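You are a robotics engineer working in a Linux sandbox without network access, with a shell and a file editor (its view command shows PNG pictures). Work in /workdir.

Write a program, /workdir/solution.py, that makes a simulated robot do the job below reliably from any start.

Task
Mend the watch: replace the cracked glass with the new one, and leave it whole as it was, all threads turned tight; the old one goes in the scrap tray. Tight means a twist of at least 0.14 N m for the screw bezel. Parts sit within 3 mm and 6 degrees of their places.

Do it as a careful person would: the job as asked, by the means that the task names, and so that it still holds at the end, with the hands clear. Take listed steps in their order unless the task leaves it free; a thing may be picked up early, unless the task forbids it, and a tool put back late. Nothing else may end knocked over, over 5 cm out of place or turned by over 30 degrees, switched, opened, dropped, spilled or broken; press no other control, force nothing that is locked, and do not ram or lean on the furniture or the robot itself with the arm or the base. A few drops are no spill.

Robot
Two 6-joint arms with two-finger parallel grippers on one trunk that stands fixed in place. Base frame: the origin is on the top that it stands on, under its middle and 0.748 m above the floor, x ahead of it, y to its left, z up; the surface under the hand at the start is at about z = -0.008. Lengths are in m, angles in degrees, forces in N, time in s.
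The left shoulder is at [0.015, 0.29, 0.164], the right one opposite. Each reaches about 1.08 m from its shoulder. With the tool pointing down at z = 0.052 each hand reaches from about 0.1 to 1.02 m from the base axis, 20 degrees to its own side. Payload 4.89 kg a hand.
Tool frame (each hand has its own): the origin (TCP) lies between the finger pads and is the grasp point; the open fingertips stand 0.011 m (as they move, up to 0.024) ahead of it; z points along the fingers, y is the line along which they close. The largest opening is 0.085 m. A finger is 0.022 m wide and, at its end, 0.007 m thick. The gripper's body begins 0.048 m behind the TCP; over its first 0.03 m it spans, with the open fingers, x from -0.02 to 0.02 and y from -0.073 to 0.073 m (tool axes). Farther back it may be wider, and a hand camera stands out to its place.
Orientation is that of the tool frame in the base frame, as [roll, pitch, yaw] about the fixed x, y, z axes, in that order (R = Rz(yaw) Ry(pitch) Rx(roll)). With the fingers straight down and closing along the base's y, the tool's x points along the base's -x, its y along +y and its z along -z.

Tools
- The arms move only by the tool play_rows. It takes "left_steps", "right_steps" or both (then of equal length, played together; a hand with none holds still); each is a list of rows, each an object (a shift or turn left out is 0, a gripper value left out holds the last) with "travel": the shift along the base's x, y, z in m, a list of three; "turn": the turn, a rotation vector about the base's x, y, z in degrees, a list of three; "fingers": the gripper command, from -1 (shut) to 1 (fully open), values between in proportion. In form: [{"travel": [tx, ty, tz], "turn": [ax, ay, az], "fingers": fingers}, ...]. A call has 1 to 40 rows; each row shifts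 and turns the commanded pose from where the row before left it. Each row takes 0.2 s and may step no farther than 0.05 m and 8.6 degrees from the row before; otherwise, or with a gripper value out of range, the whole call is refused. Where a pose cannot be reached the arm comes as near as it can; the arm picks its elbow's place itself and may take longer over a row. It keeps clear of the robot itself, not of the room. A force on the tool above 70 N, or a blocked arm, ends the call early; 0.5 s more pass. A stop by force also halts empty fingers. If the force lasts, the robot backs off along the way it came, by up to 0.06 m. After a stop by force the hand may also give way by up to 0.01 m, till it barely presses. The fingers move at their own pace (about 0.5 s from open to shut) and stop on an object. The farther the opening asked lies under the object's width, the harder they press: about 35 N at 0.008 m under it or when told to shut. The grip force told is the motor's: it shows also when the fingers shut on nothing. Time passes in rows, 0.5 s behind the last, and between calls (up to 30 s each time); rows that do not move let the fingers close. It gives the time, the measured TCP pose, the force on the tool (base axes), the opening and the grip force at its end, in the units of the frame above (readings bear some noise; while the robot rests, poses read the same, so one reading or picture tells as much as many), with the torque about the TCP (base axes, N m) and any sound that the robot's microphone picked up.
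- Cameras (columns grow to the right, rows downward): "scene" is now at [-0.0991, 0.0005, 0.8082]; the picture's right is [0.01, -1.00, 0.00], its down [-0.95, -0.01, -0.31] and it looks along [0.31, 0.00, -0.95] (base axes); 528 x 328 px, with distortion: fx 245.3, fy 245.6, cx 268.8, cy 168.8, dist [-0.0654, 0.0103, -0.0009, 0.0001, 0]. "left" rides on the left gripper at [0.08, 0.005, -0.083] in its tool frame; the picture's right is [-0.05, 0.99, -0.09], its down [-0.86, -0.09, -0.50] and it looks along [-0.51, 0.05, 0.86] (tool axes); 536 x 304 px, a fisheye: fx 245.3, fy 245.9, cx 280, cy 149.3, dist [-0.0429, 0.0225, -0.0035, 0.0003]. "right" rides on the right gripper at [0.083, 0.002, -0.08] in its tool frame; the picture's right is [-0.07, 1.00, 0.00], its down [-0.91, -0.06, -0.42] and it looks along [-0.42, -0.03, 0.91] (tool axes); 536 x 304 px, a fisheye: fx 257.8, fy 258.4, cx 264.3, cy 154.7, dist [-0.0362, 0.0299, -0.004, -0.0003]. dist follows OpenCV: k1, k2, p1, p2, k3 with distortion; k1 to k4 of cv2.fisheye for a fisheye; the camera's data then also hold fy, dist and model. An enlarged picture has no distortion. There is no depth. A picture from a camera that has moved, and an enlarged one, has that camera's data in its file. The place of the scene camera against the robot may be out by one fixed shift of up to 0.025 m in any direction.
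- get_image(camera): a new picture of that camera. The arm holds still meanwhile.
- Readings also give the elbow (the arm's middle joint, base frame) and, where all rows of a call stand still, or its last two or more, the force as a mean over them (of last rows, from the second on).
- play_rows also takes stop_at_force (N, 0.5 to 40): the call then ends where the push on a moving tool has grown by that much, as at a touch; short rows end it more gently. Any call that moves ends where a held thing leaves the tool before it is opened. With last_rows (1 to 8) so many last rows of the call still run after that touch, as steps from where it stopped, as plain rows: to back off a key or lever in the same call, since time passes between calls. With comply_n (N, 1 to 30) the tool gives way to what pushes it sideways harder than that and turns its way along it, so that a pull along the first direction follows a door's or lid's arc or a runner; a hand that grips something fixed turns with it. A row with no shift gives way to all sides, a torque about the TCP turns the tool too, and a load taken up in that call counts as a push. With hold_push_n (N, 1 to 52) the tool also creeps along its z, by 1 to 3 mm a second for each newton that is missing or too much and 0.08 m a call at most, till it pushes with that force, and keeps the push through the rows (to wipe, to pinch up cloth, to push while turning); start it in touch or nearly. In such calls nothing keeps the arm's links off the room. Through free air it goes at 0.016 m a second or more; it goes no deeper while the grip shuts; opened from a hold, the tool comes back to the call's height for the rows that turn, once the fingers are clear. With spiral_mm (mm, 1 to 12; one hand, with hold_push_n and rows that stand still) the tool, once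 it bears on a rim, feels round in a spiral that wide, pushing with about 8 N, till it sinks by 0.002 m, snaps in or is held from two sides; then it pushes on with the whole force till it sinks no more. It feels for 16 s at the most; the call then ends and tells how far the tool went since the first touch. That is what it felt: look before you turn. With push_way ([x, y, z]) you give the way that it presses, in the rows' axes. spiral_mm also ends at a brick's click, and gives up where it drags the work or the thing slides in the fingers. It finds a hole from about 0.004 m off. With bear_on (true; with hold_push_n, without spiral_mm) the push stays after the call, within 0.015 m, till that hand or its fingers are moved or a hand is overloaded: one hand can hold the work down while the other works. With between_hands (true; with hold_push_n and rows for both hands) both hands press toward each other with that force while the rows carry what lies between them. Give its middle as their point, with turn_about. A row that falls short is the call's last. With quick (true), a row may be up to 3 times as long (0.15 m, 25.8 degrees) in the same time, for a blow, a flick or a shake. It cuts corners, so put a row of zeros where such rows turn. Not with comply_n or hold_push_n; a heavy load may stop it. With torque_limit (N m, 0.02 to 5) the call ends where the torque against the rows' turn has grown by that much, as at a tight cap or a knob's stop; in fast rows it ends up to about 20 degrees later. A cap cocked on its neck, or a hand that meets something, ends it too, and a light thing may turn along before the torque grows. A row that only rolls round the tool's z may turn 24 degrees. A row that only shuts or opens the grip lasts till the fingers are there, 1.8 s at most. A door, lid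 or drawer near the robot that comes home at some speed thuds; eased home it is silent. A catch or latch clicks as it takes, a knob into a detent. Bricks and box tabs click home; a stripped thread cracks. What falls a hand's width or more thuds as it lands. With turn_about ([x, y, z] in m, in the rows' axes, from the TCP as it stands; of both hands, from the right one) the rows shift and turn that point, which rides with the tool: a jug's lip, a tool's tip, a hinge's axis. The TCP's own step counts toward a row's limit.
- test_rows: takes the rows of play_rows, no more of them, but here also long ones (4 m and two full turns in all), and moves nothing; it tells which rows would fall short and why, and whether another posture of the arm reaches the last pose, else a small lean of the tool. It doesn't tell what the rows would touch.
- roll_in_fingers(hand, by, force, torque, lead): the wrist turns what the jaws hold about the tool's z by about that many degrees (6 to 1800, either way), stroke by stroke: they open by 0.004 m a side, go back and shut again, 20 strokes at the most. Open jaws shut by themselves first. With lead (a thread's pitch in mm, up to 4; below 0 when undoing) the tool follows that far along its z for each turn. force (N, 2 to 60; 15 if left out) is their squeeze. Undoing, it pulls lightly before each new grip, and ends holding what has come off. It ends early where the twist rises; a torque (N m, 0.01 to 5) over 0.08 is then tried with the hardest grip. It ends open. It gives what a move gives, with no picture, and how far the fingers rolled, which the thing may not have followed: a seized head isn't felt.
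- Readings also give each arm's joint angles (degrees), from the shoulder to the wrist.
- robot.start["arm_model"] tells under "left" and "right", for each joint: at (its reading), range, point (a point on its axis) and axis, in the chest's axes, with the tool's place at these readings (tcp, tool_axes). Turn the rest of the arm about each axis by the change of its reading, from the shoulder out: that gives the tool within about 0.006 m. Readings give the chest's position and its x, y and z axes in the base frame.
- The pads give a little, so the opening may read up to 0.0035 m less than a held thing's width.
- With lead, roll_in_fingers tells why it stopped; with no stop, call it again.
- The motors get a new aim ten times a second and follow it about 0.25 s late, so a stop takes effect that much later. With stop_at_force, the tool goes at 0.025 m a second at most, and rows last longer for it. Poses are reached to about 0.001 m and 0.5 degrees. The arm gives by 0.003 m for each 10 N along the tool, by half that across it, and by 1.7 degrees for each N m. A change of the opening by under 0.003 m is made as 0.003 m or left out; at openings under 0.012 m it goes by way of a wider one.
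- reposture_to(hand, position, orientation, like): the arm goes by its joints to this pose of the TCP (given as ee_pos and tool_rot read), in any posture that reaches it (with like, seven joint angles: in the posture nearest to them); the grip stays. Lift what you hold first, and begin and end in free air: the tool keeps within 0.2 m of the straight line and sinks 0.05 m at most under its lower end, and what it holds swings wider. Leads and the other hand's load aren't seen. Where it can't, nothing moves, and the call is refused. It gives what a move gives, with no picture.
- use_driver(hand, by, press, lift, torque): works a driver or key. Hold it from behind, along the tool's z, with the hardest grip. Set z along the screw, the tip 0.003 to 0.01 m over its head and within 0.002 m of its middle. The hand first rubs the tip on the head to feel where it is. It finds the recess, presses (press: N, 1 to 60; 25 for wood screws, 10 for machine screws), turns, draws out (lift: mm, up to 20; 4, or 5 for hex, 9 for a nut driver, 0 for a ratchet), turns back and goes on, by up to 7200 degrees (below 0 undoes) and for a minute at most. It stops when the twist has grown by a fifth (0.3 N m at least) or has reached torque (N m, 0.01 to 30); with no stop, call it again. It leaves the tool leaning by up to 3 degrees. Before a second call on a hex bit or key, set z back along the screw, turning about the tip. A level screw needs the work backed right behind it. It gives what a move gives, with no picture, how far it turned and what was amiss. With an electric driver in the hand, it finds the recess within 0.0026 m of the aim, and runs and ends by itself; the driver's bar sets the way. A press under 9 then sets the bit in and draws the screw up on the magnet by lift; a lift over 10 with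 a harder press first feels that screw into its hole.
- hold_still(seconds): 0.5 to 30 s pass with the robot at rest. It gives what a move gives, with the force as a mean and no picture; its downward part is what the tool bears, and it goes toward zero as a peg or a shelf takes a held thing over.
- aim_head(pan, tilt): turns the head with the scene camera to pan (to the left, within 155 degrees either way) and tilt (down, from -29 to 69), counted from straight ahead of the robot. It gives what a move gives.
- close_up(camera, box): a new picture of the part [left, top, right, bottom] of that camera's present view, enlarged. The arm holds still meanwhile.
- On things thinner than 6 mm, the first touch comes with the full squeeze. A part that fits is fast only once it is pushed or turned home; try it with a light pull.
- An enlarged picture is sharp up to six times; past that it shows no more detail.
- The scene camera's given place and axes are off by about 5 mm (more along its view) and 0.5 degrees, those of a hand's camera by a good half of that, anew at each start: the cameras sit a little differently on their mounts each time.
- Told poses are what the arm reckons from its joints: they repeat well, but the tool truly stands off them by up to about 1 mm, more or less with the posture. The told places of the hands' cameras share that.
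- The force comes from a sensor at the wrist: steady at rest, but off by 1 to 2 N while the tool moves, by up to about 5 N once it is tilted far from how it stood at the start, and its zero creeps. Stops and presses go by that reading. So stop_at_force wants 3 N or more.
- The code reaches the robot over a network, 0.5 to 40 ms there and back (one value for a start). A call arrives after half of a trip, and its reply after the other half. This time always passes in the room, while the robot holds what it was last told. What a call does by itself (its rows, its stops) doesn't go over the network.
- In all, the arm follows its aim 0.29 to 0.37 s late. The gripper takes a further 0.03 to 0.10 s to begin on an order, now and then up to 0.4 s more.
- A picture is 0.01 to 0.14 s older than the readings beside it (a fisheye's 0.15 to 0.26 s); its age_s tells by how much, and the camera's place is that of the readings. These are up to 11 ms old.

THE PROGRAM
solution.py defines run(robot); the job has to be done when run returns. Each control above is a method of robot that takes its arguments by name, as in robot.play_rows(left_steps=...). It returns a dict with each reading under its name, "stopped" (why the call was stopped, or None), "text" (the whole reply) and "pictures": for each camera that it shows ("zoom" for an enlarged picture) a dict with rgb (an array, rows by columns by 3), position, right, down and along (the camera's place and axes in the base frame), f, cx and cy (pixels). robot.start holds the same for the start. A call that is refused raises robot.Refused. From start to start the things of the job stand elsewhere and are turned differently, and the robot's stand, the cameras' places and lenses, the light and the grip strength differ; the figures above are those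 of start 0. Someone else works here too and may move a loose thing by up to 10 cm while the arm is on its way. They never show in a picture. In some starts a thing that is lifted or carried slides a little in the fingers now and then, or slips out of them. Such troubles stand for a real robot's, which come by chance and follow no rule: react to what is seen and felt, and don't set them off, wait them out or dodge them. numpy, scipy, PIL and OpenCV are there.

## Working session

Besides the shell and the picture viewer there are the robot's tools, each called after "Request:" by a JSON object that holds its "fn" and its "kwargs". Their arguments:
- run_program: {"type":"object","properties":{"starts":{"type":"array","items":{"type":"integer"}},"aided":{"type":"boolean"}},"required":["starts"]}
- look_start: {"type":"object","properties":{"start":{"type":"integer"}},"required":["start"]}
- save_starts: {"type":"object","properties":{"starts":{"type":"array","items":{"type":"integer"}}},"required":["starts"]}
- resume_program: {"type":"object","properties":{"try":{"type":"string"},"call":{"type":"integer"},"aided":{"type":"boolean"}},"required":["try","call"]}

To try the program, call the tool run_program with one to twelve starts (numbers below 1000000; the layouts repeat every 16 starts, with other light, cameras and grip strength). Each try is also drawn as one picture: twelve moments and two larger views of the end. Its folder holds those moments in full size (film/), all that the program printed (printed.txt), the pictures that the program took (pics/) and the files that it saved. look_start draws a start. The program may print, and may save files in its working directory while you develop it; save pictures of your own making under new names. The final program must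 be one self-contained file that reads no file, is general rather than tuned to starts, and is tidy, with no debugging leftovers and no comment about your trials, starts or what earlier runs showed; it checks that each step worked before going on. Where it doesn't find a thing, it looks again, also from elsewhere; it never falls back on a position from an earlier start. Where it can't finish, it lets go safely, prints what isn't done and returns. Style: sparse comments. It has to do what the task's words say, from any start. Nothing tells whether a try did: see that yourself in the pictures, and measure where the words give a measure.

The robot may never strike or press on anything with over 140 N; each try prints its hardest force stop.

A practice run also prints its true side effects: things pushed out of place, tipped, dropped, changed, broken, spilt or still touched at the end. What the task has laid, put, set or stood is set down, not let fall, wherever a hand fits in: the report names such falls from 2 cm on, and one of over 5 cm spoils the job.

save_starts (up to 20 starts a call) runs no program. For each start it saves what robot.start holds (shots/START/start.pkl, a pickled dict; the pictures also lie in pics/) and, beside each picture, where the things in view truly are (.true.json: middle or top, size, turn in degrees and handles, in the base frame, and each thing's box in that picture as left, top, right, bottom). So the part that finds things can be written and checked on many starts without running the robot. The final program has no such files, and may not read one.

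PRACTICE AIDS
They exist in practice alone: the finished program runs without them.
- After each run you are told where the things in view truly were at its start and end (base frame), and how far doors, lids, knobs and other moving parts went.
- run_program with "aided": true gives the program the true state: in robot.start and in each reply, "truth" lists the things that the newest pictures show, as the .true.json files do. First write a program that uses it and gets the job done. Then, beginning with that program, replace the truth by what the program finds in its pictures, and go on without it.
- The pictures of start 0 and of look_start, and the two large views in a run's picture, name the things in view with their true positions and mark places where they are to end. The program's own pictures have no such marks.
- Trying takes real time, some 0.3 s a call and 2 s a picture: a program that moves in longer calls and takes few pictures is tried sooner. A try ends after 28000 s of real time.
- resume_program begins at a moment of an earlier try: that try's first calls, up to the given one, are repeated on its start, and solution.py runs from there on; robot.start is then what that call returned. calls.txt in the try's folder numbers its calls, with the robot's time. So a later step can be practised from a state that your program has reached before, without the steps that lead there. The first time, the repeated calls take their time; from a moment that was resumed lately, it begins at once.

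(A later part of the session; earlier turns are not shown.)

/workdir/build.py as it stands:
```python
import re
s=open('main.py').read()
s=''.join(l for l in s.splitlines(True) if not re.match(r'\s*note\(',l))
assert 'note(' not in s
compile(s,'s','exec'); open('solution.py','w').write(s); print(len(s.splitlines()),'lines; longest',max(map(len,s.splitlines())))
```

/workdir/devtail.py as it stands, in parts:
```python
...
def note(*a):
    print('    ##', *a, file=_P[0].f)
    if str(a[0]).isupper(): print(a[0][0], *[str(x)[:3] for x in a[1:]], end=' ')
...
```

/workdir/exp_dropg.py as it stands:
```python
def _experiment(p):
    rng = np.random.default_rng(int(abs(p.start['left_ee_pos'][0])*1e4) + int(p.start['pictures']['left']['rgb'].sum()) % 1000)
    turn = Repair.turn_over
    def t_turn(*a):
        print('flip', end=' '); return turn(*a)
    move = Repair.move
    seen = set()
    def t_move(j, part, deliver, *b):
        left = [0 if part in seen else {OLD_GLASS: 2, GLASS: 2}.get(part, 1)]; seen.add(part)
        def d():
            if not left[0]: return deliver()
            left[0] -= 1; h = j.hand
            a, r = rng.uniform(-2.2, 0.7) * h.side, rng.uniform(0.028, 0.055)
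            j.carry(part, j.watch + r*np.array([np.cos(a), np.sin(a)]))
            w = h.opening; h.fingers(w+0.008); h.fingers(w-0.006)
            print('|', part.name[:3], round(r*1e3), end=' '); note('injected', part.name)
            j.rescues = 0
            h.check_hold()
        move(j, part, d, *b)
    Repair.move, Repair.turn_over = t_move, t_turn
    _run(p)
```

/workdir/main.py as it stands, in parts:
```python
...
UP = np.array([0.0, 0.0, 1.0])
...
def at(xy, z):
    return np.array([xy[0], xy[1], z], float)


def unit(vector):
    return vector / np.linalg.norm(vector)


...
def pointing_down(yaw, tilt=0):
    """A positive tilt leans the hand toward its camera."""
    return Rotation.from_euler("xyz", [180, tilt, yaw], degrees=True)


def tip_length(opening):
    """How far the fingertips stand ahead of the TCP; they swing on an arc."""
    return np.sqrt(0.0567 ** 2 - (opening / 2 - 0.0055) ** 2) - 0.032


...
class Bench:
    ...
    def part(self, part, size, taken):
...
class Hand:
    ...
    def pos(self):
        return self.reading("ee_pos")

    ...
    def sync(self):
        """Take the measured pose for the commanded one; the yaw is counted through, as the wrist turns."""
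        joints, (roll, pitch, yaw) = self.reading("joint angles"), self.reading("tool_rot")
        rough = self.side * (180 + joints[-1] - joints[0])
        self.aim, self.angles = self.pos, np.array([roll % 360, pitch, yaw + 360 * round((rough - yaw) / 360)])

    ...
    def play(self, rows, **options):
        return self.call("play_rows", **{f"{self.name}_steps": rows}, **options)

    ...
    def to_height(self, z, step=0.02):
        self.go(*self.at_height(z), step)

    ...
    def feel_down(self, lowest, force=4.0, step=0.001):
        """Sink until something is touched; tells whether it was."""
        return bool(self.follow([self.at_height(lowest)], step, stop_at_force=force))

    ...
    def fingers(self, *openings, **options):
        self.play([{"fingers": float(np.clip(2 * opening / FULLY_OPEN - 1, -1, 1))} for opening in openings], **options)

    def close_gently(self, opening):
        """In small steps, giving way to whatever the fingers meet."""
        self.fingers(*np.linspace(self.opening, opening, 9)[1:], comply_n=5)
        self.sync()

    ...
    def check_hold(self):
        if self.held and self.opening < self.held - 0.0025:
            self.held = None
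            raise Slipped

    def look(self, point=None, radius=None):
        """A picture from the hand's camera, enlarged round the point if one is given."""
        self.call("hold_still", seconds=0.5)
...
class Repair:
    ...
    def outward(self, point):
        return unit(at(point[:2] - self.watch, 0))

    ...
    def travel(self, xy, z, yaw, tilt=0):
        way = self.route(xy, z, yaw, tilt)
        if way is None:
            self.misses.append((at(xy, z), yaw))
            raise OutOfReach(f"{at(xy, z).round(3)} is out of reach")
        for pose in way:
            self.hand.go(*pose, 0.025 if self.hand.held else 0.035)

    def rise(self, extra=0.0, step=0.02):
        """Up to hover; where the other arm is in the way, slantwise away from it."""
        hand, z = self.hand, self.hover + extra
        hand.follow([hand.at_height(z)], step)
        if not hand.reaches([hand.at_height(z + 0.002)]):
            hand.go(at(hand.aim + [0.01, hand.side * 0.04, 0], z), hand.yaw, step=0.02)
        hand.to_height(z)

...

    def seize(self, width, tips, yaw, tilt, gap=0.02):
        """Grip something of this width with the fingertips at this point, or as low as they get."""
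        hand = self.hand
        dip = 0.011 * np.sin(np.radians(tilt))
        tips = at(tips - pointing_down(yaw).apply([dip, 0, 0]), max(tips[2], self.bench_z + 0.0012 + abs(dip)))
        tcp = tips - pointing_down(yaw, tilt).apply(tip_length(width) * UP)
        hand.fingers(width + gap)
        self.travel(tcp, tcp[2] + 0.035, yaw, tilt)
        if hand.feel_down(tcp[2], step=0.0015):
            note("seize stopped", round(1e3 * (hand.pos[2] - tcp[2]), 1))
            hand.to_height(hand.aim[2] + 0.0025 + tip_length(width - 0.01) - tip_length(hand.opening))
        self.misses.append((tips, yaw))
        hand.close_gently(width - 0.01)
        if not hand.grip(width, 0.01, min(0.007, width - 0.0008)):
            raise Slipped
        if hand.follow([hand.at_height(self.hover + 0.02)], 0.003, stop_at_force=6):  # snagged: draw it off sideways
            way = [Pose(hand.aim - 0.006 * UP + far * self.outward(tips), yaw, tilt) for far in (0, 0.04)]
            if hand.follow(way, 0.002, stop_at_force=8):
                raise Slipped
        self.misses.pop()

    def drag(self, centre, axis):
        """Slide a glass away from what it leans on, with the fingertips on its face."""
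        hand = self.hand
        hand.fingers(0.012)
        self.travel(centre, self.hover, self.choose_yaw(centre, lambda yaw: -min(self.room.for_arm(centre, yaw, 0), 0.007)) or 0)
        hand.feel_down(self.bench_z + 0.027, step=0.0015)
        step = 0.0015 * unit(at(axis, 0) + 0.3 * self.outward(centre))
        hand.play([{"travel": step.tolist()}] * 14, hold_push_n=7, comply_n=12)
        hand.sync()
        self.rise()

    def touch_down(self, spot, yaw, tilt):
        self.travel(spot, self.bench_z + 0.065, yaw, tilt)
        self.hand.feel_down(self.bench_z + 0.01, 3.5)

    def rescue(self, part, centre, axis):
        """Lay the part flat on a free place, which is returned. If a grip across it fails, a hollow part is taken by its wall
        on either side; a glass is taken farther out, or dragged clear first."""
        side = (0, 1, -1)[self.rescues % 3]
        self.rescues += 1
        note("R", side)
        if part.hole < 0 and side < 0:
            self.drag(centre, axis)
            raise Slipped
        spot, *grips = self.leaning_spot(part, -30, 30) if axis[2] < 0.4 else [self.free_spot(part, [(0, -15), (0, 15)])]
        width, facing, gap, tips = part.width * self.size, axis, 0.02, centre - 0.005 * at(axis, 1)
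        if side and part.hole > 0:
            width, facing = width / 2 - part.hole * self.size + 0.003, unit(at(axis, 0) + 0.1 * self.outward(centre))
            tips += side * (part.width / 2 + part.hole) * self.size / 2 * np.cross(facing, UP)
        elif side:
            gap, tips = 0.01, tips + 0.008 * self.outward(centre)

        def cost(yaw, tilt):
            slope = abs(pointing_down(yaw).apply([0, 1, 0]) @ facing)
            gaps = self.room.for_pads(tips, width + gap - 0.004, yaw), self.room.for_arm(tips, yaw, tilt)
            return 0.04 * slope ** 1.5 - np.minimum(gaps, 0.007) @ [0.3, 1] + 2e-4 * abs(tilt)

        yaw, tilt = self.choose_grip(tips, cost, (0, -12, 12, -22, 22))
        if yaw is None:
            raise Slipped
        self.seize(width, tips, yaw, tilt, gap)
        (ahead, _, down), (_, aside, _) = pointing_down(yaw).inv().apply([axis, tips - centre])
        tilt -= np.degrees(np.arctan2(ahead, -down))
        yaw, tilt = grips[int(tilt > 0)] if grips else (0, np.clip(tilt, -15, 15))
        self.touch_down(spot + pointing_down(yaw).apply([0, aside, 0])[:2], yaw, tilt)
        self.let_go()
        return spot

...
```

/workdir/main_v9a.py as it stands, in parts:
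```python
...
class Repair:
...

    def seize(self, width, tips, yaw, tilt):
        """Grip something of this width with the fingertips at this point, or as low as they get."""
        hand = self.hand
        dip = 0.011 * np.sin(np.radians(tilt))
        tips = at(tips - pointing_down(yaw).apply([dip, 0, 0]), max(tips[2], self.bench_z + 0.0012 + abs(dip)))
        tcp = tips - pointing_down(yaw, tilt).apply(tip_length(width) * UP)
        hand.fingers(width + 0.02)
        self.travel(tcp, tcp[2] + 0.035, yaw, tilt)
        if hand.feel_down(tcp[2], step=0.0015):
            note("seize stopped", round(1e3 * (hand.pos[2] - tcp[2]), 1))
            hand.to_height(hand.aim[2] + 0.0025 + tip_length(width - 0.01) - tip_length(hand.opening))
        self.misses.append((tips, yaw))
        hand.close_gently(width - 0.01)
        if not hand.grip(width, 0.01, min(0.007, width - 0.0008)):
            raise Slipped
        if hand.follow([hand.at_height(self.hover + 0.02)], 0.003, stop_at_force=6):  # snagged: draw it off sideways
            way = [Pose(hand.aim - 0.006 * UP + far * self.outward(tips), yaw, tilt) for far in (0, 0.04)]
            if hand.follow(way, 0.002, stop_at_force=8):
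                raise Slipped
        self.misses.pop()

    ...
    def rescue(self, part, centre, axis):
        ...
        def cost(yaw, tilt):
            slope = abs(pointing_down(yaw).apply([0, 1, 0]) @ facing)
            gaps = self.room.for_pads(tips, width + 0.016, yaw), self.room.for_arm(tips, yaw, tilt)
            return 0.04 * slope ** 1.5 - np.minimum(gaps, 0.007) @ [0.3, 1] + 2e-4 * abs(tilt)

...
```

```bash
cd /workdir && python build.py && show(){ f=runs/087_start$1/trace.txt; n=$(grep -n "## injected" $f | tail -1 | cut -d: -f1); awk -v n=$n 'NR>=n' $f | sed -E 's/[a-z_\/<>]*move\/(locate\/)?(rescue\/)?//'; }
echo == 6217; show 6217 | grep -v "TEST\|search\|snapshots" | cut -c1-170 | head -24; tail -1 runs/087_start6217/trace.txt
echo == 6209; show 6209 | grep -E "## [a-z]|drag play \{|seize play \{" | cut -c1-150 | head -24; tail -1 runs/087_start6209/trace.txt
echo == 6214; show 6214 | grep -E "## [a-z]|drag play \{|seize play \{|> new" | cut -c1-150 | head -30;  tail -1 runs/087_start6214/trace.txt
echo == 6220; show 6220 | grep -E "## [a-z]|drag play \{|seize play \{|> cra|> seal" | cut -c1-150 | head -60;  tail -1 runs/087_start6220/trace.txt
```

```text
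1177 lines; longest 133
== 6217
    ## injected bezel
    ## SLIPPED bezel
377 let_go play  t552 l [246.2, 110.7, 67.4] [179.8, 0.0, -74.8] F [-0.3, -0.1, 0.1] Tz 0.0 op 66.8 0.0  
378 let_go/rise play  t553 l [246.3, 110.6, 80.6] [179.8, 0.0, -74.8] F [0.0, -0.2, -0.2] Tz -0.01 op 66.8 0.0  
380 let_go/rise play  t554 l [246.4, 110.6, 80.6] [179.8, 0.0, -74.8] F [0.1, -0.1, -0.2] Tz -0.02 op 66.8 0.0  
    ## fallen bezel 0.79 [239. 120.  14.] [ 0.8  -0.18  0.57]
    ## R 0
437 seize play  t606 l [220.1, -0.1, 280.0] [180.0, 0.0, 0.0] F [0.3, 0.2, 0.0] Tz -0.02 op 73.2 0.0  
439 seize/travel play  t608 l [234.6, 121.1, 80.6] [179.8, -0.1, -15.0] F [0.3, -0.5, 0.2] Tz 0.01 op 73.2 0.0  
440 seize/travel play  t609 l [234.8, 120.8, 64.6] [179.9, -0.2, -15.0] F [0.2, -0.4, 0.2] Tz 0.01 op 73.2 0.0  
441 seize play {'stop_at_force': 4.0} t614 l [234.8, 120.8, 29.8] [179.9, -0.2, -15.0] F [0.0, -0.3, 0.0] Tz 0.02 op 73.2 0.0  
442 seize play {'comply_n': 5} t617 l [234.6, 119.3, 34.3] [179.2, -0.3, -15.1] F [0.0, -2.6, 4.9] Tz 0.05 op 52.8 29.5  
        > screw bezel [237, 118, 16] 50 176.0
443 seize play  t618 l [234.6, 119.3, 34.3] [179.2, -0.3, -15.1] F [-0.1, -2.6, 4.8] Tz 0.04 op 52.8 29.9  
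444 seize play {'stop_at_force': 6} t620 l [233.8, 120.3, 47.1] [179.7, 0.2, -15.1] F [0.0, 0.3, -0.4] Tz -0.01 op 52.8 29.2 STOP 
        > screw bezel [236, 119, 29] 51 177.0
        > cracked glass [196, 131, 33] 0 -96.0
445 seize play {'stop_at_force': 8} t625 l [272.3, 109.5, 41.0] [-179.8, -0.2, -15.1] F [0.0, -0.2, -0.4] Tz 0.01 op 52.8 29.3  
        > screw bezel [275, 108, 22] 51 177.0
447 touch_down/travel play  t626 l [272.0, 109.5, 53.9] [-179.8, -0.2, -15.1] F [-0.4, -0.6, -0.4] Tz -0.01 op 52.8 29.4  
        > screw bezel [275, 109, 35] 51 177.0
448 touch_down/travel play  t628 l [217.5, 115.2, 55.2] [-179.9, -4.7, -10.8] F [0.6, -0.2, 0.0] Tz 0.01 op 52.8 28.7 STOP ['stops so far: 1, the hardest at 70 N', 'stopp
        > screw bezel [223, 114, 37] 23 -180.0
        > sealing ring [196, 131, 31] 0 -95.0
watch [0.19594228 0.13132773] top 0.040785403403837774 bench -0.01091459659616223 size 0.059181463074431104
== 6209
    ## injected new glass
    ## fallen new glass 0.81 [47. 51.  9.] [-0.13 -0.21  0.97]
1018 seize play {'stop_at_force': 4.0} t1144 l [49.5, 52.6, 32.4] [179.7, 12.0, 44.6] F [-0.1, -0.4, -0.6] Tz -0.01 op 61.6 0.1 STOP 
    ## seize stopped 6.8
1020 seize play {'comply_n': 5} t1147 l [49.4, 54.1, 39.7] [-179.7, 12.0, 44.8] F [0.4, 0.5, -0.7] Tz -0.01 op 31.7 0.0  
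    ## fallen new glass 0.83 [46. 52.  8.] [-0.14 -0.16  0.98]
    ## fallen new glass 0.84 [46. 52.  7.] [-0.11 -0.15  0.98]
1367 drag play {'stop_at_force': 4.0} t1234 l [46.4, 51.4, 71.8] [180.0, 0.2, 0.4] F [0.3, 0.0, 0.1] Tz -0.01 op 11.7 0.1  
1368 drag play {'stop_at_force': 4.0} t1236 l [46.4, 51.4, 71.8] [180.0, 0.2, 0.4] F [0.4, 0.2, -0.3] Tz -0.01 op 11.7 0.0  
1369 drag play {'hold_push_n': 7, 'comply_n': 12} t1236 l [46.4, 51.4, 71.8] [180.0, 0.2, 0.4] F [0.4, 0.1, -0.3] Tz 0.01 op 11.7 0.1  ["left hand out
    ## fallen new glass 0.81 [47. 51.  9.] [-0.11 -0.22  0.97]
1459 seize play {'stop_at_force': 4.0} t1276 l [48.7, 53.5, 29.9] [-180.0, 11.8, 44.5] F [-0.1, -0.3, -0.5] Tz -0.01 op 61.6 0.1 STOP 
    ## seize stopped 4.2
1461 seize play {'comply_n': 5} t1279 l [48.8, 54.5, 37.6] [179.8, 11.9, 44.6] F [0.1, 0.5, -1.2] Tz 0.01 op 31.7 0.1  
    ## fallen new glass 0.8 [47. 51.  8.] [-0.1  -0.22  0.97]
    ## fallen new glass 0.8 [47. 51.  9.] [-0.11 -0.22  0.97]
1808 drag play {'stop_at_force': 4.0} t1368 l [47.0, 50.8, 72.7] [-180.0, 0.3, 0.4] F [0.4, -0.1, -0.5] Tz 0.0 op 12.1 0.1  
1809 drag play {'stop_at_force': 4.0} t1369 l [47.0, 50.8, 72.7] [-180.0, 0.3, 0.4] F [0.2, 0.2, -0.4] Tz 0.01 op 12.1 0.0  
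1810 drag play {'hold_push_n': 7, 'comply_n': 12} t1370 l [47.0, 50.8, 72.7] [-180.0, 0.3, 0.4] F [0.2, 0.1, -0.4] Tz 0.0 op 12.1 0.0  ["left hand out
    ## fallen new glass 0.84 [46. 52.  8.] [-0.12 -0.16  0.98]
1988 seize play {'stop_at_force': 4.0} t1429 l [48.4, 53.2, 29.3] [-179.9, 11.9, 44.7] F [-0.6, -0.1, -0.8] Tz -0.01 op 62.0 0.0 STOP 
    ## seize stopped 4.6
1990 seize play {'comply_n': 5} t1432 l [49.0, 54.1, 37.4] [-179.9, 11.9, 44.8] F [0.4, 0.5, -1.1] Tz -0.01 op 31.7 0.0  
    ## fallen new glass 0.8 [47. 51.  9.] [-0.12 -0.17  0.98]
watch [0.10589836 0.07487645] top 0.04798540340383777 bench -0.0021145965961622305 size 0.05758893521570674
== 6214
    ## injected new glass
    ## fallen new glass 0.57 [60. 67. 15.] [-0.26 -0.45  0.86]
987 seize play {'stop_at_force': 4.0} t1157 l [61.1, 69.8, 42.9] [179.9, -0.2, 44.9] F [0.3, 0.2, 2.6] Tz 0.0 op 61.6 0.0 STOP 
    ## seize stopped 10.2
989 seize play {'comply_n': 5} t1160 l [61.3, 70.1, 50.1] [-179.9, 0.3, 44.9] F [0.9, -0.5, 1.3] Tz -0.01 op 30.4 0.0  
        > new glass [59, 67, 17] 36 40.0
    ## fallen new glass 0.56 [59. 68. 15.] [-0.27 -0.47  0.84]
1061 seize play {'stop_at_force': 4.0} t1216 l [55.9, 63.7, 44.4] [179.8, -0.2, 75.0] F [0.2, -0.5, 2.8] Tz 0.01 op 51.7 0.1 STOP 
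    ## seize stopped 11.2
1063 seize play {'comply_n': 5} t1219 l [56.0, 63.7, 49.3] [-179.7, 0.0, 75.0] F [0.7, -0.8, 1.1] Tz -0.03 op 30.4 0.1  
        > new glass [54, 67, 17] 35 35.0
    ## fallen new glass 0.61 [54. 68. 15.] [-0.32 -0.41  0.86]
1092 drag play {'stop_at_force': 4.0} t1250 l [54.2, 67.6, 55.9] [179.8, 0.2, 15.1] F [0.8, -0.9, 2.3] Tz 0.01 op 12.3 0.6 STOP 
1093 drag play {'hold_push_n': 7, 'comply_n': 12} t1254 l [44.2, 54.6, 48.1] [179.8, 0.2, 15.1] F [0.9, 0.1, 1.2] Tz 0.02 op 12.3 0.1  ["left hand out
        > new glass [47, 60, 11] 15 41.0
    ## fallen new glass 0.75 [48. 60. 10.] [-0.18 -0.15  0.97]
    ## fallen new glass 0.75 [48. 60. 10.] [-0.17 -0.15  0.97]
    ## fallen new glass 0.75 [48. 60. 10.] [-0.18 -0.16  0.97]
1521 drag play {'stop_at_force': 4.0} t1384 l [47.6, 59.6, 44.4] [-180.0, -0.1, 0.1] F [0.3, -0.8, 2.4] Tz 0.0 op 12.3 0.2 STOP 
1522 drag play {'hold_push_n': 7, 'comply_n': 12} t1385 l [45.7, 57.9, 44.0] [-179.9, -0.3, 0.1] F [2.2, 1.4, 7.3] Tz 0.01 op 12.3 0.6  ["left hand ou
        > new glass [47, 59, 11] 15 41.0
    ## fallen new glass 0.75 [48. 59. 10.] [-0.17 -0.15  0.97]
1572 seize play {'stop_at_force': 4.0} t1424 l [50.0, 61.4, 33.2] [-179.9, 12.1, 45.2] F [-0.1, -0.4, 1.3] Tz 0.0 op 61.2 0.0 STOP 
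    ## seize stopped 6.2
1574 seize play {'comply_n': 5} t1427 l [50.3, 61.0, 42.3] [-179.9, 12.0, 45.3] F [0.9, -0.6, 4.5] Tz -0.04 op 28.8 1.4  
        > new glass [46, 60, 11] 15 39.0
        > new glass [46, 61, 11] 15 39.0
    ## fallen new glass 0.75 [47. 61. 10.] [-0.19 -0.15  0.97]
    ## fallen new glass 0.78 [47. 61. 10.] [-0.19 -0.14  0.97]
1926 drag play {'stop_at_force': 4.0} t1514 l [46.5, 60.7, 44.5] [179.8, 0.1, -0.3] F [-0.3, -0.7, 2.5] Tz 0.03 op 11.7 0.1 STOP 
watch [0.09452585 0.11499911] top 0.04898540340383777 bench -0.0004145965961622304 size 0.05706550988307607
== 6220
    ## injected ring
    ## fallen ring 0.92 [185.  82.  25.] [ 0.24 -0.65  0.72]
474 seize play {'stop_at_force': 4.0} t587 l [184.1, 84.6, 47.4] [179.5, -0.2, 105.3] F [-0.7, -0.3, 0.6] Tz 0.01 op 63.8 0.2 STOP 
    ## seize stopped 4.7
476 seize play {'comply_n': 5} t591 l [183.2, 85.2, 56.8] [-179.8, -0.1, 105.3] F [-0.9, 0.6, 4.7] Tz -0.02 op 35.0 1.8  
        > sealing ring [186, 83, 26] 40 -57.0
        > sealing ring [186, 83, 25] 40 -56.0
    ## fallen ring 0.93 [187.  82.  25.] [ 0.24 -0.63  0.74]
513 seize play {'stop_at_force': 4.0} t627 l [166.4, 77.6, 57.8] [-179.8, 0.3, 104.9] F [-0.4, -0.3, 0.8] Tz 0.01 op 25.1 0.1 STOP 
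    ## seize stopped 13.1
515 seize play {'comply_n': 5} t635 l [166.7, 76.9, 60.9] [179.8, 0.3, 104.9] F [-1.6, -3.0, 3.0] Tz 0.03 op 1.9 6.2  
        > sealing ring [184, 89, 34] 39 -27.0
        > cracked glass [162, 121, 42] 8 -96.0
517 seize play {'stop_at_force': 6} t638 l [166.5, 77.8, 79.3] [179.8, -0.2, 104.9] F [-0.4, -0.6, 0.3] Tz 0.01 op 0.0 26.8 STOP ['stopped in row 7 (l
        > sealing ring [179, 95, 34] 25 -23.0
        > cracked glass [76, 106, 5] 179 56.0
518 seize play {'stop_at_force': 8} t644 l [166.4, 37.6, 73.2] [179.8, -0.3, 104.9] F [-0.6, -0.5, -0.3] Tz 0.01 op 0.0 26.5  
        > cracked glass [76, 106, 5] 180 56.0
    ## on bench ring [ 0.0425  0.1691 -0.0002] 0.06 0.04
    ## fallen ring 0.89 [163. 115.  33.] [-0.52  0.76  0.4 ]
        > sealing ring [180, 99, 35] 21 -24.0
        > sealing ring [180, 96, 34] 25 -23.0
    ## fallen ring 0.82 [180.  95.  34.] [ 0.28 -0.64  0.72]
620 seize play {'stop_at_force': 4.0} t754 l [201.2, 102.6, 58.8] [-179.9, -21.6, 120.0] F [0.3, -0.3, 1.5] Tz 0.01 op 25.1 0.1 STOP 
    ## seize stopped 6.9
622 seize play {'comply_n': 5} t757 l [201.0, 102.7, 61.0] [-179.9, -22.1, 120.1] F [0.4, -0.4, 1.0] Tz 0.02 op 0.0 25.9  
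        > sealing ring [181, 95, 34] 25 -29.0
        > sealing ring [181, 96, 34] 25 -26.0
    ## fallen ring 0.89 [164. 116.  34.] [-0.53  0.75  0.4 ]
        > sealing ring [181, 98, 35] 23 -31.0
        > sealing ring [180, 97, 34] 26 -31.0
    ## fallen ring 0.92 [164. 109.  34.] [-0.97  0.12  0.21]
716 seize play {'stop_at_force': 4.0} t852 l [169.1, 107.8, 52.1] [179.6, -0.3, -15.1] F [-0.6, 0.2, 0.0] Tz 0.0 op 63.5 0.0  
717 seize play {'comply_n': 5} t863 l [169.9, 112.0, 59.1] [175.9, -0.7, -15.6] F [1.9, 6.2, 4.4] Tz 0.01 op 42.6 24.2  
        > sealing ring [179, 107, 38] 16 -19.0
719 seize play {'stop_at_force': 6} t865 l [169.3, 111.1, 62.5] [176.1, -0.2, -15.7] F [-2.8, -0.9, 4.7] Tz -0.03 op 34.6 1.6 STOP 
        > sealing ring [179, 101, 36] 20 -27.0
        > sealing ring [179, 101, 36] 22 -26.0
    ## fallen ring 0.77 [ 76. 107.   9.] [-0.06  0.27  0.96]
784 seize play {'stop_at_force': 4.0} t922 l [94.5, 116.9, 28.6] [-179.6, -0.2, 135.2] F [-0.6, -0.2, 0.8] Tz 0.03 op 25.1 0.1  
785 seize play {'comply_n': 5} t930 l [94.5, 116.9, 28.6] [-179.6, -0.2, 135.2] F [-0.3, -0.3, 1.2] Tz 0.04 op 7.2 12.7  
        > cracked glass [82, 104, 5] 180 70.0
787 seize play {'stop_at_force': 6} t937 l [94.0, 117.1, 106.1] [180.0, 0.0, 135.2] F [-0.4, -0.2, -0.5] Tz 0.01 op 7.2 13.3  
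        > cracked glass [81, 105, 83] 179 70.0
        > cracked glass [19, 166, 83] 167 -66.0
        > cracked glass [19, 166, 42] 167 -66.0
        > cracked glass [19, 166, 9] 167 -66.0
    ## on bench ring [ 0.0172  0.1641 -0.0002] 0.53 0.66
        > cracked glass [20, 164, 5] 180 -66.0
        > cracked glass [20, 164, 56] 180 -66.0
        > cracked glass [49, 142, 56] 180 -96.0
        > cracked glass [49, 143, 25] 180 -96.0
        > cracked glass [49, 142, 5] 180 -96.0
    ## fallen cracked glass 0.25 [183.  83.  28.] [-0.23  0.95  0.19]
    ## fallen cracked glass 0.17 [184.  84.  28.] [-0.3   0.94  0.17]
    ## fallen cracked glass 0.19 [185.  84.  32.] [-0.37  0.93  0.1 ]
990 seize play {'stop_at_force': 4.0} t1157 l [187.0, 79.9, 51.5] [179.7, 0.2, 134.9] F [-0.3, -0.7, 1.0] Tz 0.02 op 59.3 0.0 STOP 
    ## seize stopped 2.0
992 seize play {'comply_n': 5} t1160 l [186.9, 79.8, 58.9] [-179.8, 0.0, 135.0] F [-0.4, -0.4, 0.0] Tz 0.02 op 28.9 0.0  
    ## fallen cracked glass 0.2 [185.  84.  32.] [-0.36  0.93  0.1 ]
watch [0.16669863 0.1151309 ] top 0.04698540340383777 bench -0.00021459659616223162 size 0.05481401855429398
```

```bash
cd /workdir && python - <<'E'
s=open('main.py').read()
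def rep(a,b):
    global s
    assert s.count(a)==1,a
    s=s.replace(a,b)
rep('def seize(self, width, tips, yaw, tilt, gap=0.02):','def seize(self, width, tips, yaw, tilt):')
rep('hand.fingers(width + gap)\n        self.travel(tcp','hand.fingers(width + 0.02)\n        self.travel(tcp')
rep('''        if hand.feel_down(tcp[2], step=0.0015):
            note("seize stopped", round(1e3 * (hand.pos[2] - tcp[2]), 1))
            hand.to_height(hand.aim[2] + 0.0025 + tip_length(width - 0.01) - tip_length(hand.opening))
        self.misses.append((tips, yaw))
        hand.close_gently(width - 0.01)
''','''        self.misses.append((tips, yaw))
        for opening in (width + 0.005, width - 0.01):
            if hand.feel_down(tcp[2], step=0.0015):
                note("seize stopped", round(1e3 * (hand.pos[2] - tcp[2]), 1))
                hand.to_height(hand.aim[2] + 0.0005 + tip_length(opening) - tip_length(hand.opening))
            hand.close_gently(opening)
''')
rep('''self.fingers(*np.linspace(self.opening, opening, 9)[1:], comply_n=5)''','''self.fingers(*np.linspace(self.opening, opening, 5)[1:], comply_n=5)''')
rep('''                raise Slipped
        self.misses.pop()
''','''                raise Slipped
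            self.rise(0.02, 0.005)
        self.misses.pop()
''')
a=s.index('    def drag(self'); b=s.index('    def touch_down(')
s=s[:a]+'''    def drag(self, centre, axis, yaw, tilt):
        """Slide a glass off what it leans on and toward the open mat, with the fingertips on its face."""
        hand = self.hand
        hand.fingers(0.012)
        self.travel(centre - pointing_down(yaw, tilt).apply(tip_length(0.012) * UP), self.hover, yaw, tilt)
        if hand.feel_down(self.bench_z + 0.029, step=0.0015):
            way = unit(at(axis, 0) + 0.3 * self.outward(centre)) + 0.6 * self.outward(np.array([0.22, 0]))
            hand.play([{"travel": (0.0015 * unit(way)).tolist()}] * 14, hold_push_n=7, comply_n=12, push_way=[0, 0, -1])
            hand.sync()
        self.rise()

'''+s[b:]
rep('''        if part.hole < 0 and side < 0:
            self.drag(centre, axis)
            raise Slipped
''','')
rep('''        width, facing, gap, tips = part.width * self.size, axis, 0.02, centre - 0.005 * at(axis, 1)
''','''        width, facing, tips = part.width * self.size, axis, centre - 0.005 * at(axis, 1)
''')
rep('''        elif side:
            gap, tips = 0.01, tips + 0.008 * self.outward(centre)
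''','''        elif side > 0:
            tips += 0.008 * self.outward(centre)
''')
rep('width + gap - 0.004, yaw','width + 0.016, yaw')
rep('''        self.seize(width, tips, yaw, tilt, gap)
''','''        if side < 0 and part.hole < 0:
            self.drag(centre, axis, yaw, tilt)
            raise Slipped
        self.seize(width, tips, yaw, tilt)
''')
open('main.py','w').write(s)
E
sed -n '/def seize/,/def turn_over/p' main.py; cat main.py devtail.py exp_dropg.py > solution.py && python -m py_compile solution.py
```

```text
    def seize(self, width, tips, yaw, tilt):
        """Grip something of this width with the fingertips at this point, or as low as they get."""
        hand = self.hand
        dip = 0.011 * np.sin(np.radians(tilt))
        tips = at(tips - pointing_down(yaw).apply([dip, 0, 0]), max(tips[2], self.bench_z + 0.0012 + abs(dip)))
        tcp = tips - pointing_down(yaw, tilt).apply(tip_length(width) * UP)
        hand.fingers(width + 0.02)
        self.travel(tcp, tcp[2] + 0.035, yaw, tilt)
        self.misses.append((tips, yaw))
        for opening in (width + 0.005, width - 0.01):
            if hand.feel_down(tcp[2], step=0.0015):
                note("seize stopped", round(1e3 * (hand.pos[2] - tcp[2]), 1))
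                hand.to_height(hand.aim[2] + 0.0005 + tip_length(opening) - tip_length(hand.opening))
            hand.close_gently(opening)
        if not hand.grip(width, 0.01, min(0.007, width - 0.0008)):
            raise Slipped
        if hand.follow([hand.at_height(self.hover + 0.02)], 0.003, stop_at_force=6):  # snagged: draw it off sideways
            way = [Pose(hand.aim - 0.006 * UP + far * self.outward(tips), yaw, tilt) for far in (0, 0.04)]
            if hand.follow(way, 0.002, stop_at_force=8):
                raise Slipped
            self.rise(0.02, 0.005)
        self.misses.pop()

    def drag(self, centre, axis, yaw, tilt):
        """Slide a glass off what it leans on and toward the open mat, with the fingertips on its face."""
        hand = self.hand
        hand.fingers(0.012)
        self.travel(centre - pointing_down(yaw, tilt).apply(tip_length(0.012) * UP), self.hover, yaw, tilt)
        if hand.feel_down(self.bench_z + 0.029, step=0.0015):
            way = unit(at(axis, 0) + 0.3 * self.outward(centre)) + 0.6 * self.outward(np.array([0.22, 0]))
            hand.play([{"travel": (0.0015 * unit(way)).tolist()}] * 14, hold_push_n=7, comply_n=12, push_way=[0, 0, -1])
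            hand.sync()
        self.rise()

    def touch_down(self, spot, yaw, tilt):
        self.travel(spot, self.bench_z + 0.065, yaw, tilt)
        self.hand.feel_down(self.bench_z + 0.01, 3.5)

    def rescue(self, part, centre, axis):
        """Lay the part flat on a free place, which is returned. If a grip across it fails, a hollow part is taken by its wall
        on either side; a glass is taken farther out, or dragged clear first."""
        side = (0, 1, -1)[self.rescues % 3]
        self.rescues += 1
        note("R", side)
        spot, *grips = self.leaning_spot(part, -30, 30) if axis[2] < 0.4 else [self.free_spot(part, [(0, -15), (0, 15)])]
        width, facing, tips = part.width * self.size, axis, centre - 0.005 * at(axis, 1)
        if side and part.hole > 0:
            width, facing = width / 2 - part.hole * self.size + 0.003, unit(at(axis, 0) + 0.1 * self.outward(centre))
            tips += side * (part.width / 2 + part.hole) * self.size / 2 * np.cross(facing, UP)
        elif side > 0:
            tips += 0.008 * self.outward(centre)

        def cost(yaw, tilt):
            slope = abs(pointing_down(yaw).apply([0, 1, 0]) @ facing)
            gaps = self.room.for_pads(tips, width + 0.016, yaw), self.room.for_arm(tips, yaw, tilt)
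            return 0.04 * slope ** 1.5 - np.minimum(gaps, 0.007) @ [0.3, 1] + 2e-4 * abs(tilt)

        yaw, tilt = self.choose_grip(tips, cost, (0, -12, 12, -22, 22))
        if yaw is None:
            raise Slipped
        if side < 0 and part.hole < 0:
            self.drag(centre, axis, yaw, tilt)
            raise Slipped
        self.seize(width, tips, yaw, tilt)
        (ahead, _, down), (_, aside, _) = pointing_down(yaw).inv().apply([axis, tips - centre])
        tilt -= np.degrees(np.arctan2(ahead, -down))
        yaw, tilt = grips[int(tilt > 0)] if grips else (0, np.clip(tilt, -15, 15))
        self.touch_down(spot + pointing_down(yaw).apply([0, aside, 0])[:2], yaw, tilt)
        self.let_go()
        return spot

    def turn_over(self, part, foot, yaw):
```

Request:
{"fn": "run_program", "kwargs": {"starts": [6209,6214,6217,6220,6305,6307,6309,6314], "aided": true}}

```text
start 6209: the program ran to its end; ended at 2639 s after 3007 calls; force stops 0; side effects: none; picture: runs/088_start6209/film.png
truly, at the start (base frame, m): new glass middle [0.066, 0.176, 0.004], turned -165.0 degrees; watch lid middle [0.106, 0.076, 0.041], turned -89.0 degrees; cracked glass middle [0.106, 0.076, 0.039], turned -89.0 degrees; scrap tray top [0.12, -0.207, 0.002], turned -96.0 degrees; leaflet middle [0.365, -0.05, 0.129], turned -86.0 degrees
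truly, at the end (base frame, m): 
| lid 29 S lid R 0 | bez 37 S bez R 0 S bez R 1 S bez R -1 S bez R 0 S bez R 1 S bez R -1 S bez R 0 S bez R 1 | rin 34 S rin | cra 38 S cra | cra 29 S cra R 0 R 0 | new 55 S new R 0 R 1 | new 34 S new R 0 S new R 1 S new R -1 S new flip flip O R 0 flip R 0 The watch is mended.
END [(231, -44), (154, -47), (138, -45), (144, -43)] 6

start 6214: the program ran to its end; ended at 1856 s after 5129 calls; force stops 0; side effects: none; picture: runs/088_start6214/film.png
truly, at the start (base frame, m): new glass middle [0.165, 0.071, 0.006], turned -9.0 degrees; watch lid middle [0.094, 0.115, 0.042], turned -97.0 degrees; cracked glass middle [0.094, 0.115, 0.041], turned -97.0 degrees; scrap tray top [0.115, -0.11, 0.004], turned 30.0 degrees; leaflet middle [0.38, 0.096, 0.136], turned -108.0 degrees
truly, at the end (base frame, m): new glass middle [0.025, 0.063, 0.006], turned 1.0 degrees; sealing ring middle [0.006, -0.176, 0.003], turned -81.0 degrees; screw bezel middle [0.166, -0.009, 0.005], turned -49.0 degrees; watch lid middle [0.213, 0.17, 0.007], turned -4.0 degrees; cracked glass middle [0.119, -0.107, 0.01], turned -91.0 degrees; scrap tray top [0.115, -0.11, 0.004], turned 30.0 degrees; leaflet middle [0.381, 0.095, 0.136], turned -108.0 degrees; scrap tray middle [0.115, -0.11, 0.009], turned 30.0 degrees; lens rest middle [0.179, -0.946, 0.009], turned -97.0 degrees
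| lid 31 S lid R 0 | bez 48 S bez R 0 flip | rin 29 S rin R 0 | cra 47 S cra R 0 | cra 41 S cra R 0 | new 34 S new R 0 | new 36 S new R 0 S new R 1 S new R -1 S new R 0 S new R 1 S new R -1 S new R 0 S new R 1 S new R -1 S new R 0 S new R 1 S new R -1 S new R 0 S new R 1 S new R -1 S new R 0 S new R 1 S new Stopped: cannot get the new glass to its place. Not done: fit the new glass, fit the ring, screw the bezel tight, click the lid on.
END [(87, -43), (304, -46), (143, -44), (131, -42)] 5

start 6217: the program ran to its end; ended at 2400 s after 2034 calls; force stops 0; side effects: none; picture: runs/088_start6217/film.png
truly, at the start (base frame, m): new glass middle [0.284, -0.009, -0.004], turned -99.0 degrees; sealing ring middle [0.196, 0.131, 0.031], turned -97.0 degrees; watch lid middle [0.196, 0.131, 0.034], turned -97.0 degrees; cracked glass middle [0.196, 0.131, 0.033], turned -97.0 degrees; scrap tray top [0.17, -0.138, -0.006], turned -92.0 degrees; leaflet middle [0.551, -0.034, 0.134], turned -90.0 degrees
truly, at the end (base frame, m): new glass middle [0.196, 0.131, 0.033], turned -124.0 degrees; sealing ring middle [0.196, 0.131, 0.031], turned 3.0 degrees; screw bezel middle [0.196, 0.131, 0.032], turned 29.0 degrees; watch lid middle [0.196, 0.131, 0.034], turned -124.0 degrees; cracked glass middle [0.173, -0.134, 0.0], turned 104.0 degrees; scrap tray top [0.17, -0.138, -0.006], turned -92.0 degrees; scrap tray middle [0.17, -0.138, -0.001], turned -92.0 degrees; leaflet middle [0.551, -0.034, 0.134], turned -90.0 degrees; lens rest middle [0.28, -0.931, 0.0], turned -97.0 degrees; white frame middle [0.173, -0.918, 0.011], turned -97.0 degrees; frame rest middle [0.171, -0.918, -0.002], turned -97.0 degrees
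| lid 37 S lid R 0 S lid R 1 S lid R -1 S lid R 0 S lid R 1 S lid R -1 S lid R 0 S lid R 1 S lid R -1 S lid R 0 S lid R 1 | bez 54 S bez R 0 | rin 52 S rin | cra 31 S cra R 0 S cra R 1 S cra R -1 S cra R 0 | cra 29 S cra R 0 S cra R 1 | new 33 S new | new 43 S new R 0 flip S new The watch is mended.
END [(0, -8), (0, -10), (0, -9), (0, -7)] 5

start 6220: the program ran to its end; ended at 1775 s after 1471 calls; force stops 0; side effects: none; picture: runs/088_start6220/film.png
truly, at the start (base frame, m): new glass middle [0.262, -0.004, 0.005], turned 3.0 degrees; watch lid middle [0.167, 0.115, 0.041], turned -94.0 degrees; scrap tray top [0.168, -0.169, 0.004], turned -103.0 degrees; leaflet middle [0.454, 0.018, 0.123], turned -78.0 degrees
truly, at the end (base frame, m): new glass middle [0.167, 0.116, 0.039], turned -177.0 degrees; sealing ring middle [0.167, 0.115, 0.038], turned -14.0 degrees; screw bezel middle [0.167, 0.115, 0.038], turned -3.0 degrees; watch lid middle [0.167, 0.115, 0.041], turned -59.0 degrees; cracked glass middle [0.17, -0.166, 0.009], turned 10.0 degrees; scrap tray top [0.168, -0.169, 0.004], turned -103.0 degrees; leaflet middle [0.454, 0.018, 0.123], turned -78.0 degrees; scrap tray middle [0.168, -0.169, 0.009], turned -103.0 degrees; lens rest middle [0.306, -0.94, 0.009], turned -94.0 degrees; white frame middle [0.198, -0.933, 0.02], turned -94.0 degrees; frame rest middle [0.196, -0.933, 0.007], turned -94.0 degrees
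| lid 37 S lid R 0 | bez 55 S bez R 0 | rin 30 S rin R 0 S rin R 1 S rin R -1 S rin R 0 | cra 48 S cra | cra 32 S cra R 0 | new 31 S new flip S new R 0 S new R 1 | new 35 S new flip S new R 0 flip S lid The watch is mended.
END [(1, -8), (0, -9), (0, -9), (0, -6)] 4

start 6305: the program ran to its end; ended at 1917 s after 2361 calls; force stops 3, the hardest at 70 N; side effects: none; picture: runs/088_start6305/film.png
truly, at the start (base frame, m): new glass middle [0.066, 0.176, 0.004], turned -165.0 degrees; watch lid middle [0.106, 0.076, 0.041], turned -89.0 degrees; cracked glass middle [0.106, 0.076, 0.039], turned -89.0 degrees; scrap tray top [0.12, -0.207, 0.002], turned -96.0 degrees; leaflet middle [0.365, -0.05, 0.129], turned -86.0 degrees
truly, at the end (base frame, m): new glass middle [0.066, 0.176, 0.004], turned -165.0 degrees; sealing ring middle [0.153, 0.072, 0.017], turned -40.0 degrees; screw bezel middle [0.182, 0.184, 0.003], turned 146.0 degrees; watch lid middle [0.182, -0.048, 0.005], turned 76.0 degrees; cracked glass middle [0.105, 0.076, 0.039], turned -63.0 degrees; scrap tray top [0.12, -0.207, 0.002], turned -96.0 degrees; leaflet middle [0.365, -0.05, 0.129], turned -86.0 degrees; scrap tray middle [0.12, -0.207, 0.007], turned -96.0 degrees; lens rest middle [0.333, -0.964, 0.007], turned -89.0 degrees; white frame middle [0.225, -0.967, 0.02], turned -89.0 degrees; frame rest middle [0.223, -0.967, 0.006], turned -89.0 degrees
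| lid 42 S lid R 0 R 1 | bez 51 S bez R 0 R 1 flip | rin 50 S rin R 0 S rin R 1 S rin R -1 S rin R 0 S rin R 1 S rin R -1 S rin R 0 S rin R 1 S rin R -1 S rin R 0 S rin R 1 S rin R -1 S rin R 0 S rin R 1 S rin R -1 S rin R 0 S rin R 1 S rin R -1 S rin R 0 S rin Stopped: cannot get the ring to its place. Not done: take off the ring, scrap the cracked glass, fit the new glass, fit the ring, screw the bezel tight, click the lid on.
END [(108, -43), (48, -30), (132, -44), (146, -42)] 283

start 6307: the program ran to its end; ended at 1714 s after 1527 calls; force stops 0; side effects: none; picture: runs/088_start6307/film.png
truly, at the start (base frame, m): new glass middle [0.274, -0.037, -0.004], turned 148.0 degrees; watch lid middle [0.165, 0.156, 0.031], turned -88.0 degrees; cracked glass middle [0.165, 0.156, 0.03], turned -88.0 degrees; scrap tray top [0.191, -0.131, -0.006], turned -82.0 degrees; leaflet middle [0.524, 0.114, 0.133], turned -73.0 degrees
truly, at the end (base frame, m): new glass middle [0.165, 0.156, 0.03], turned 163.0 degrees; sealing ring middle [0.165, 0.156, 0.029], turned 159.0 degrees; screw bezel middle [0.165, 0.156, 0.029], turned -82.0 degrees; watch lid middle [0.165, 0.156, 0.031], turned -101.0 degrees; cracked glass middle [0.193, -0.129, -0.001], turned 126.0 degrees; scrap tray top [0.191, -0.131, -0.006], turned -82.0 degrees; scrap tray middle [0.191, -0.131, -0.001], turned -82.0 degrees; leaflet middle [0.524, 0.114, 0.133], turned -73.0 degrees; white frame middle [0.3, -0.885, 0.011], turned -88.0 degrees; lens rest middle [0.408, -0.881, 0.0], turned -88.0 degrees; frame rest middle [0.298, -0.885, -0.002], turned -88.0 degrees
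| lid 38 S lid flip | bez 51 S bez R 0 | rin 45 S rin | cra 41 S cra R 0 S cra R 1 | cra 42 S cra R 0 | new 41 S new R 0 | new 53 S new R 0 S new R 1 S new R -1 S new flip O R 0 The watch is mended.
END [(1, -8), (1, -9), (1, -9), (1, -7)] 3

start 6309: the program ran to its end; ended at 1622 s after 1203 calls; force stops 0; side effects: none; picture: runs/088_start6309/film.png
truly, at the start (base frame, m): new glass middle [0.267, 0.049, -0.001], turned 111.0 degrees; watch lid middle [0.163, 0.142, 0.034], turned -84.0 degrees; cracked glass middle [0.163, 0.142, 0.033], turned -84.0 degrees; scrap tray top [0.216, -0.125, -0.002], turned -84.0 degrees; leaflet middle [0.437, 0.209, 0.135], turned -80.0 degrees
truly, at the end (base frame, m): new glass middle [0.163, 0.142, 0.033], turned 15.0 degrees; sealing ring middle [0.164, 0.142, 0.032], turned -80.0 degrees; screw bezel middle [0.163, 0.142, 0.032], turned -114.0 degrees; watch lid middle [0.163, 0.142, 0.034], turned -124.0 degrees; cracked glass middle [0.216, -0.124, 0.003], turned 170.0 degrees; scrap tray top [0.216, -0.125, -0.002], turned -84.0 degrees; leaflet middle [0.437, 0.209, 0.135], turned -80.0 degrees; scrap tray middle [0.216, -0.125, 0.002], turned -84.0 degrees; white frame middle [0.363, -0.887, 0.015], turned -84.0 degrees; frame rest middle [0.361, -0.887, 0.002], turned -84.0 degrees; lens rest middle [0.471, -0.877, 0.004], turned -84.0 degrees
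| lid 43 S lid R 0 | bez 35 S bez flip | rin 53 S rin R 0 | cra 52 S cra R 0 | cra 36 S cra | new 41 S new flip | new 46 S new R 0 flip The watch is mended.
END [(0, -7), (1, -8), (0, -8), (0, -6)] 1

start 6314: the program ran to its end; ended at 1760 s after 1268 calls; force stops 0; side effects: none; picture: runs/088_start6314/film.png
truly, at the start (base frame, m): new glass middle [0.194, 0.026, 0.0], turned 10.0 degrees; watch lid middle [0.154, 0.125, 0.037], turned -92.0 degrees; cracked glass middle [0.154, 0.125, 0.036], turned -92.0 degrees; scrap tray top [0.12, -0.18, -0.001], turned -109.0 degrees; leaflet middle [0.481, 0.082, 0.135], turned -88.0 degrees; scrap tray middle [0.12, -0.18, 0.004], turned -109.0 degrees
truly, at the end (base frame, m): new glass middle [0.154, 0.125, 0.036], turned -176.0 degrees; sealing ring middle [0.154, 0.125, 0.035], turned -5.0 degrees; screw bezel middle [0.154, 0.125, 0.035], turned 87.0 degrees; watch lid middle [0.154, 0.125, 0.037], turned -56.0 degrees; cracked glass middle [0.123, -0.177, 0.004], turned -172.0 degrees; scrap tray top [0.12, -0.18, -0.001], turned -109.0 degrees; leaflet middle [0.481, 0.082, 0.135], turned -88.0 degrees; scrap tray middle [0.12, -0.18, 0.004], turned -109.0 degrees; lens rest middle [0.324, -0.926, 0.004], turned -92.0 degrees; white frame middle [0.216, -0.922, 0.015], turned -92.0 degrees; frame rest middle [0.214, -0.922, 0.002], turned -92.0 degrees
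| lid 39 S lid flip | bez 41 S bez R 0 | rin 38 S rin R 0 S rin R 1 | cra 41 S cra | cra 49 S cra R 0 | new 47 S new flip S new R 0 flip | new 52 S new flip The watch is mended.
END [(0, -8), (0, -9), (0, -9), (0, -7)] 4
```

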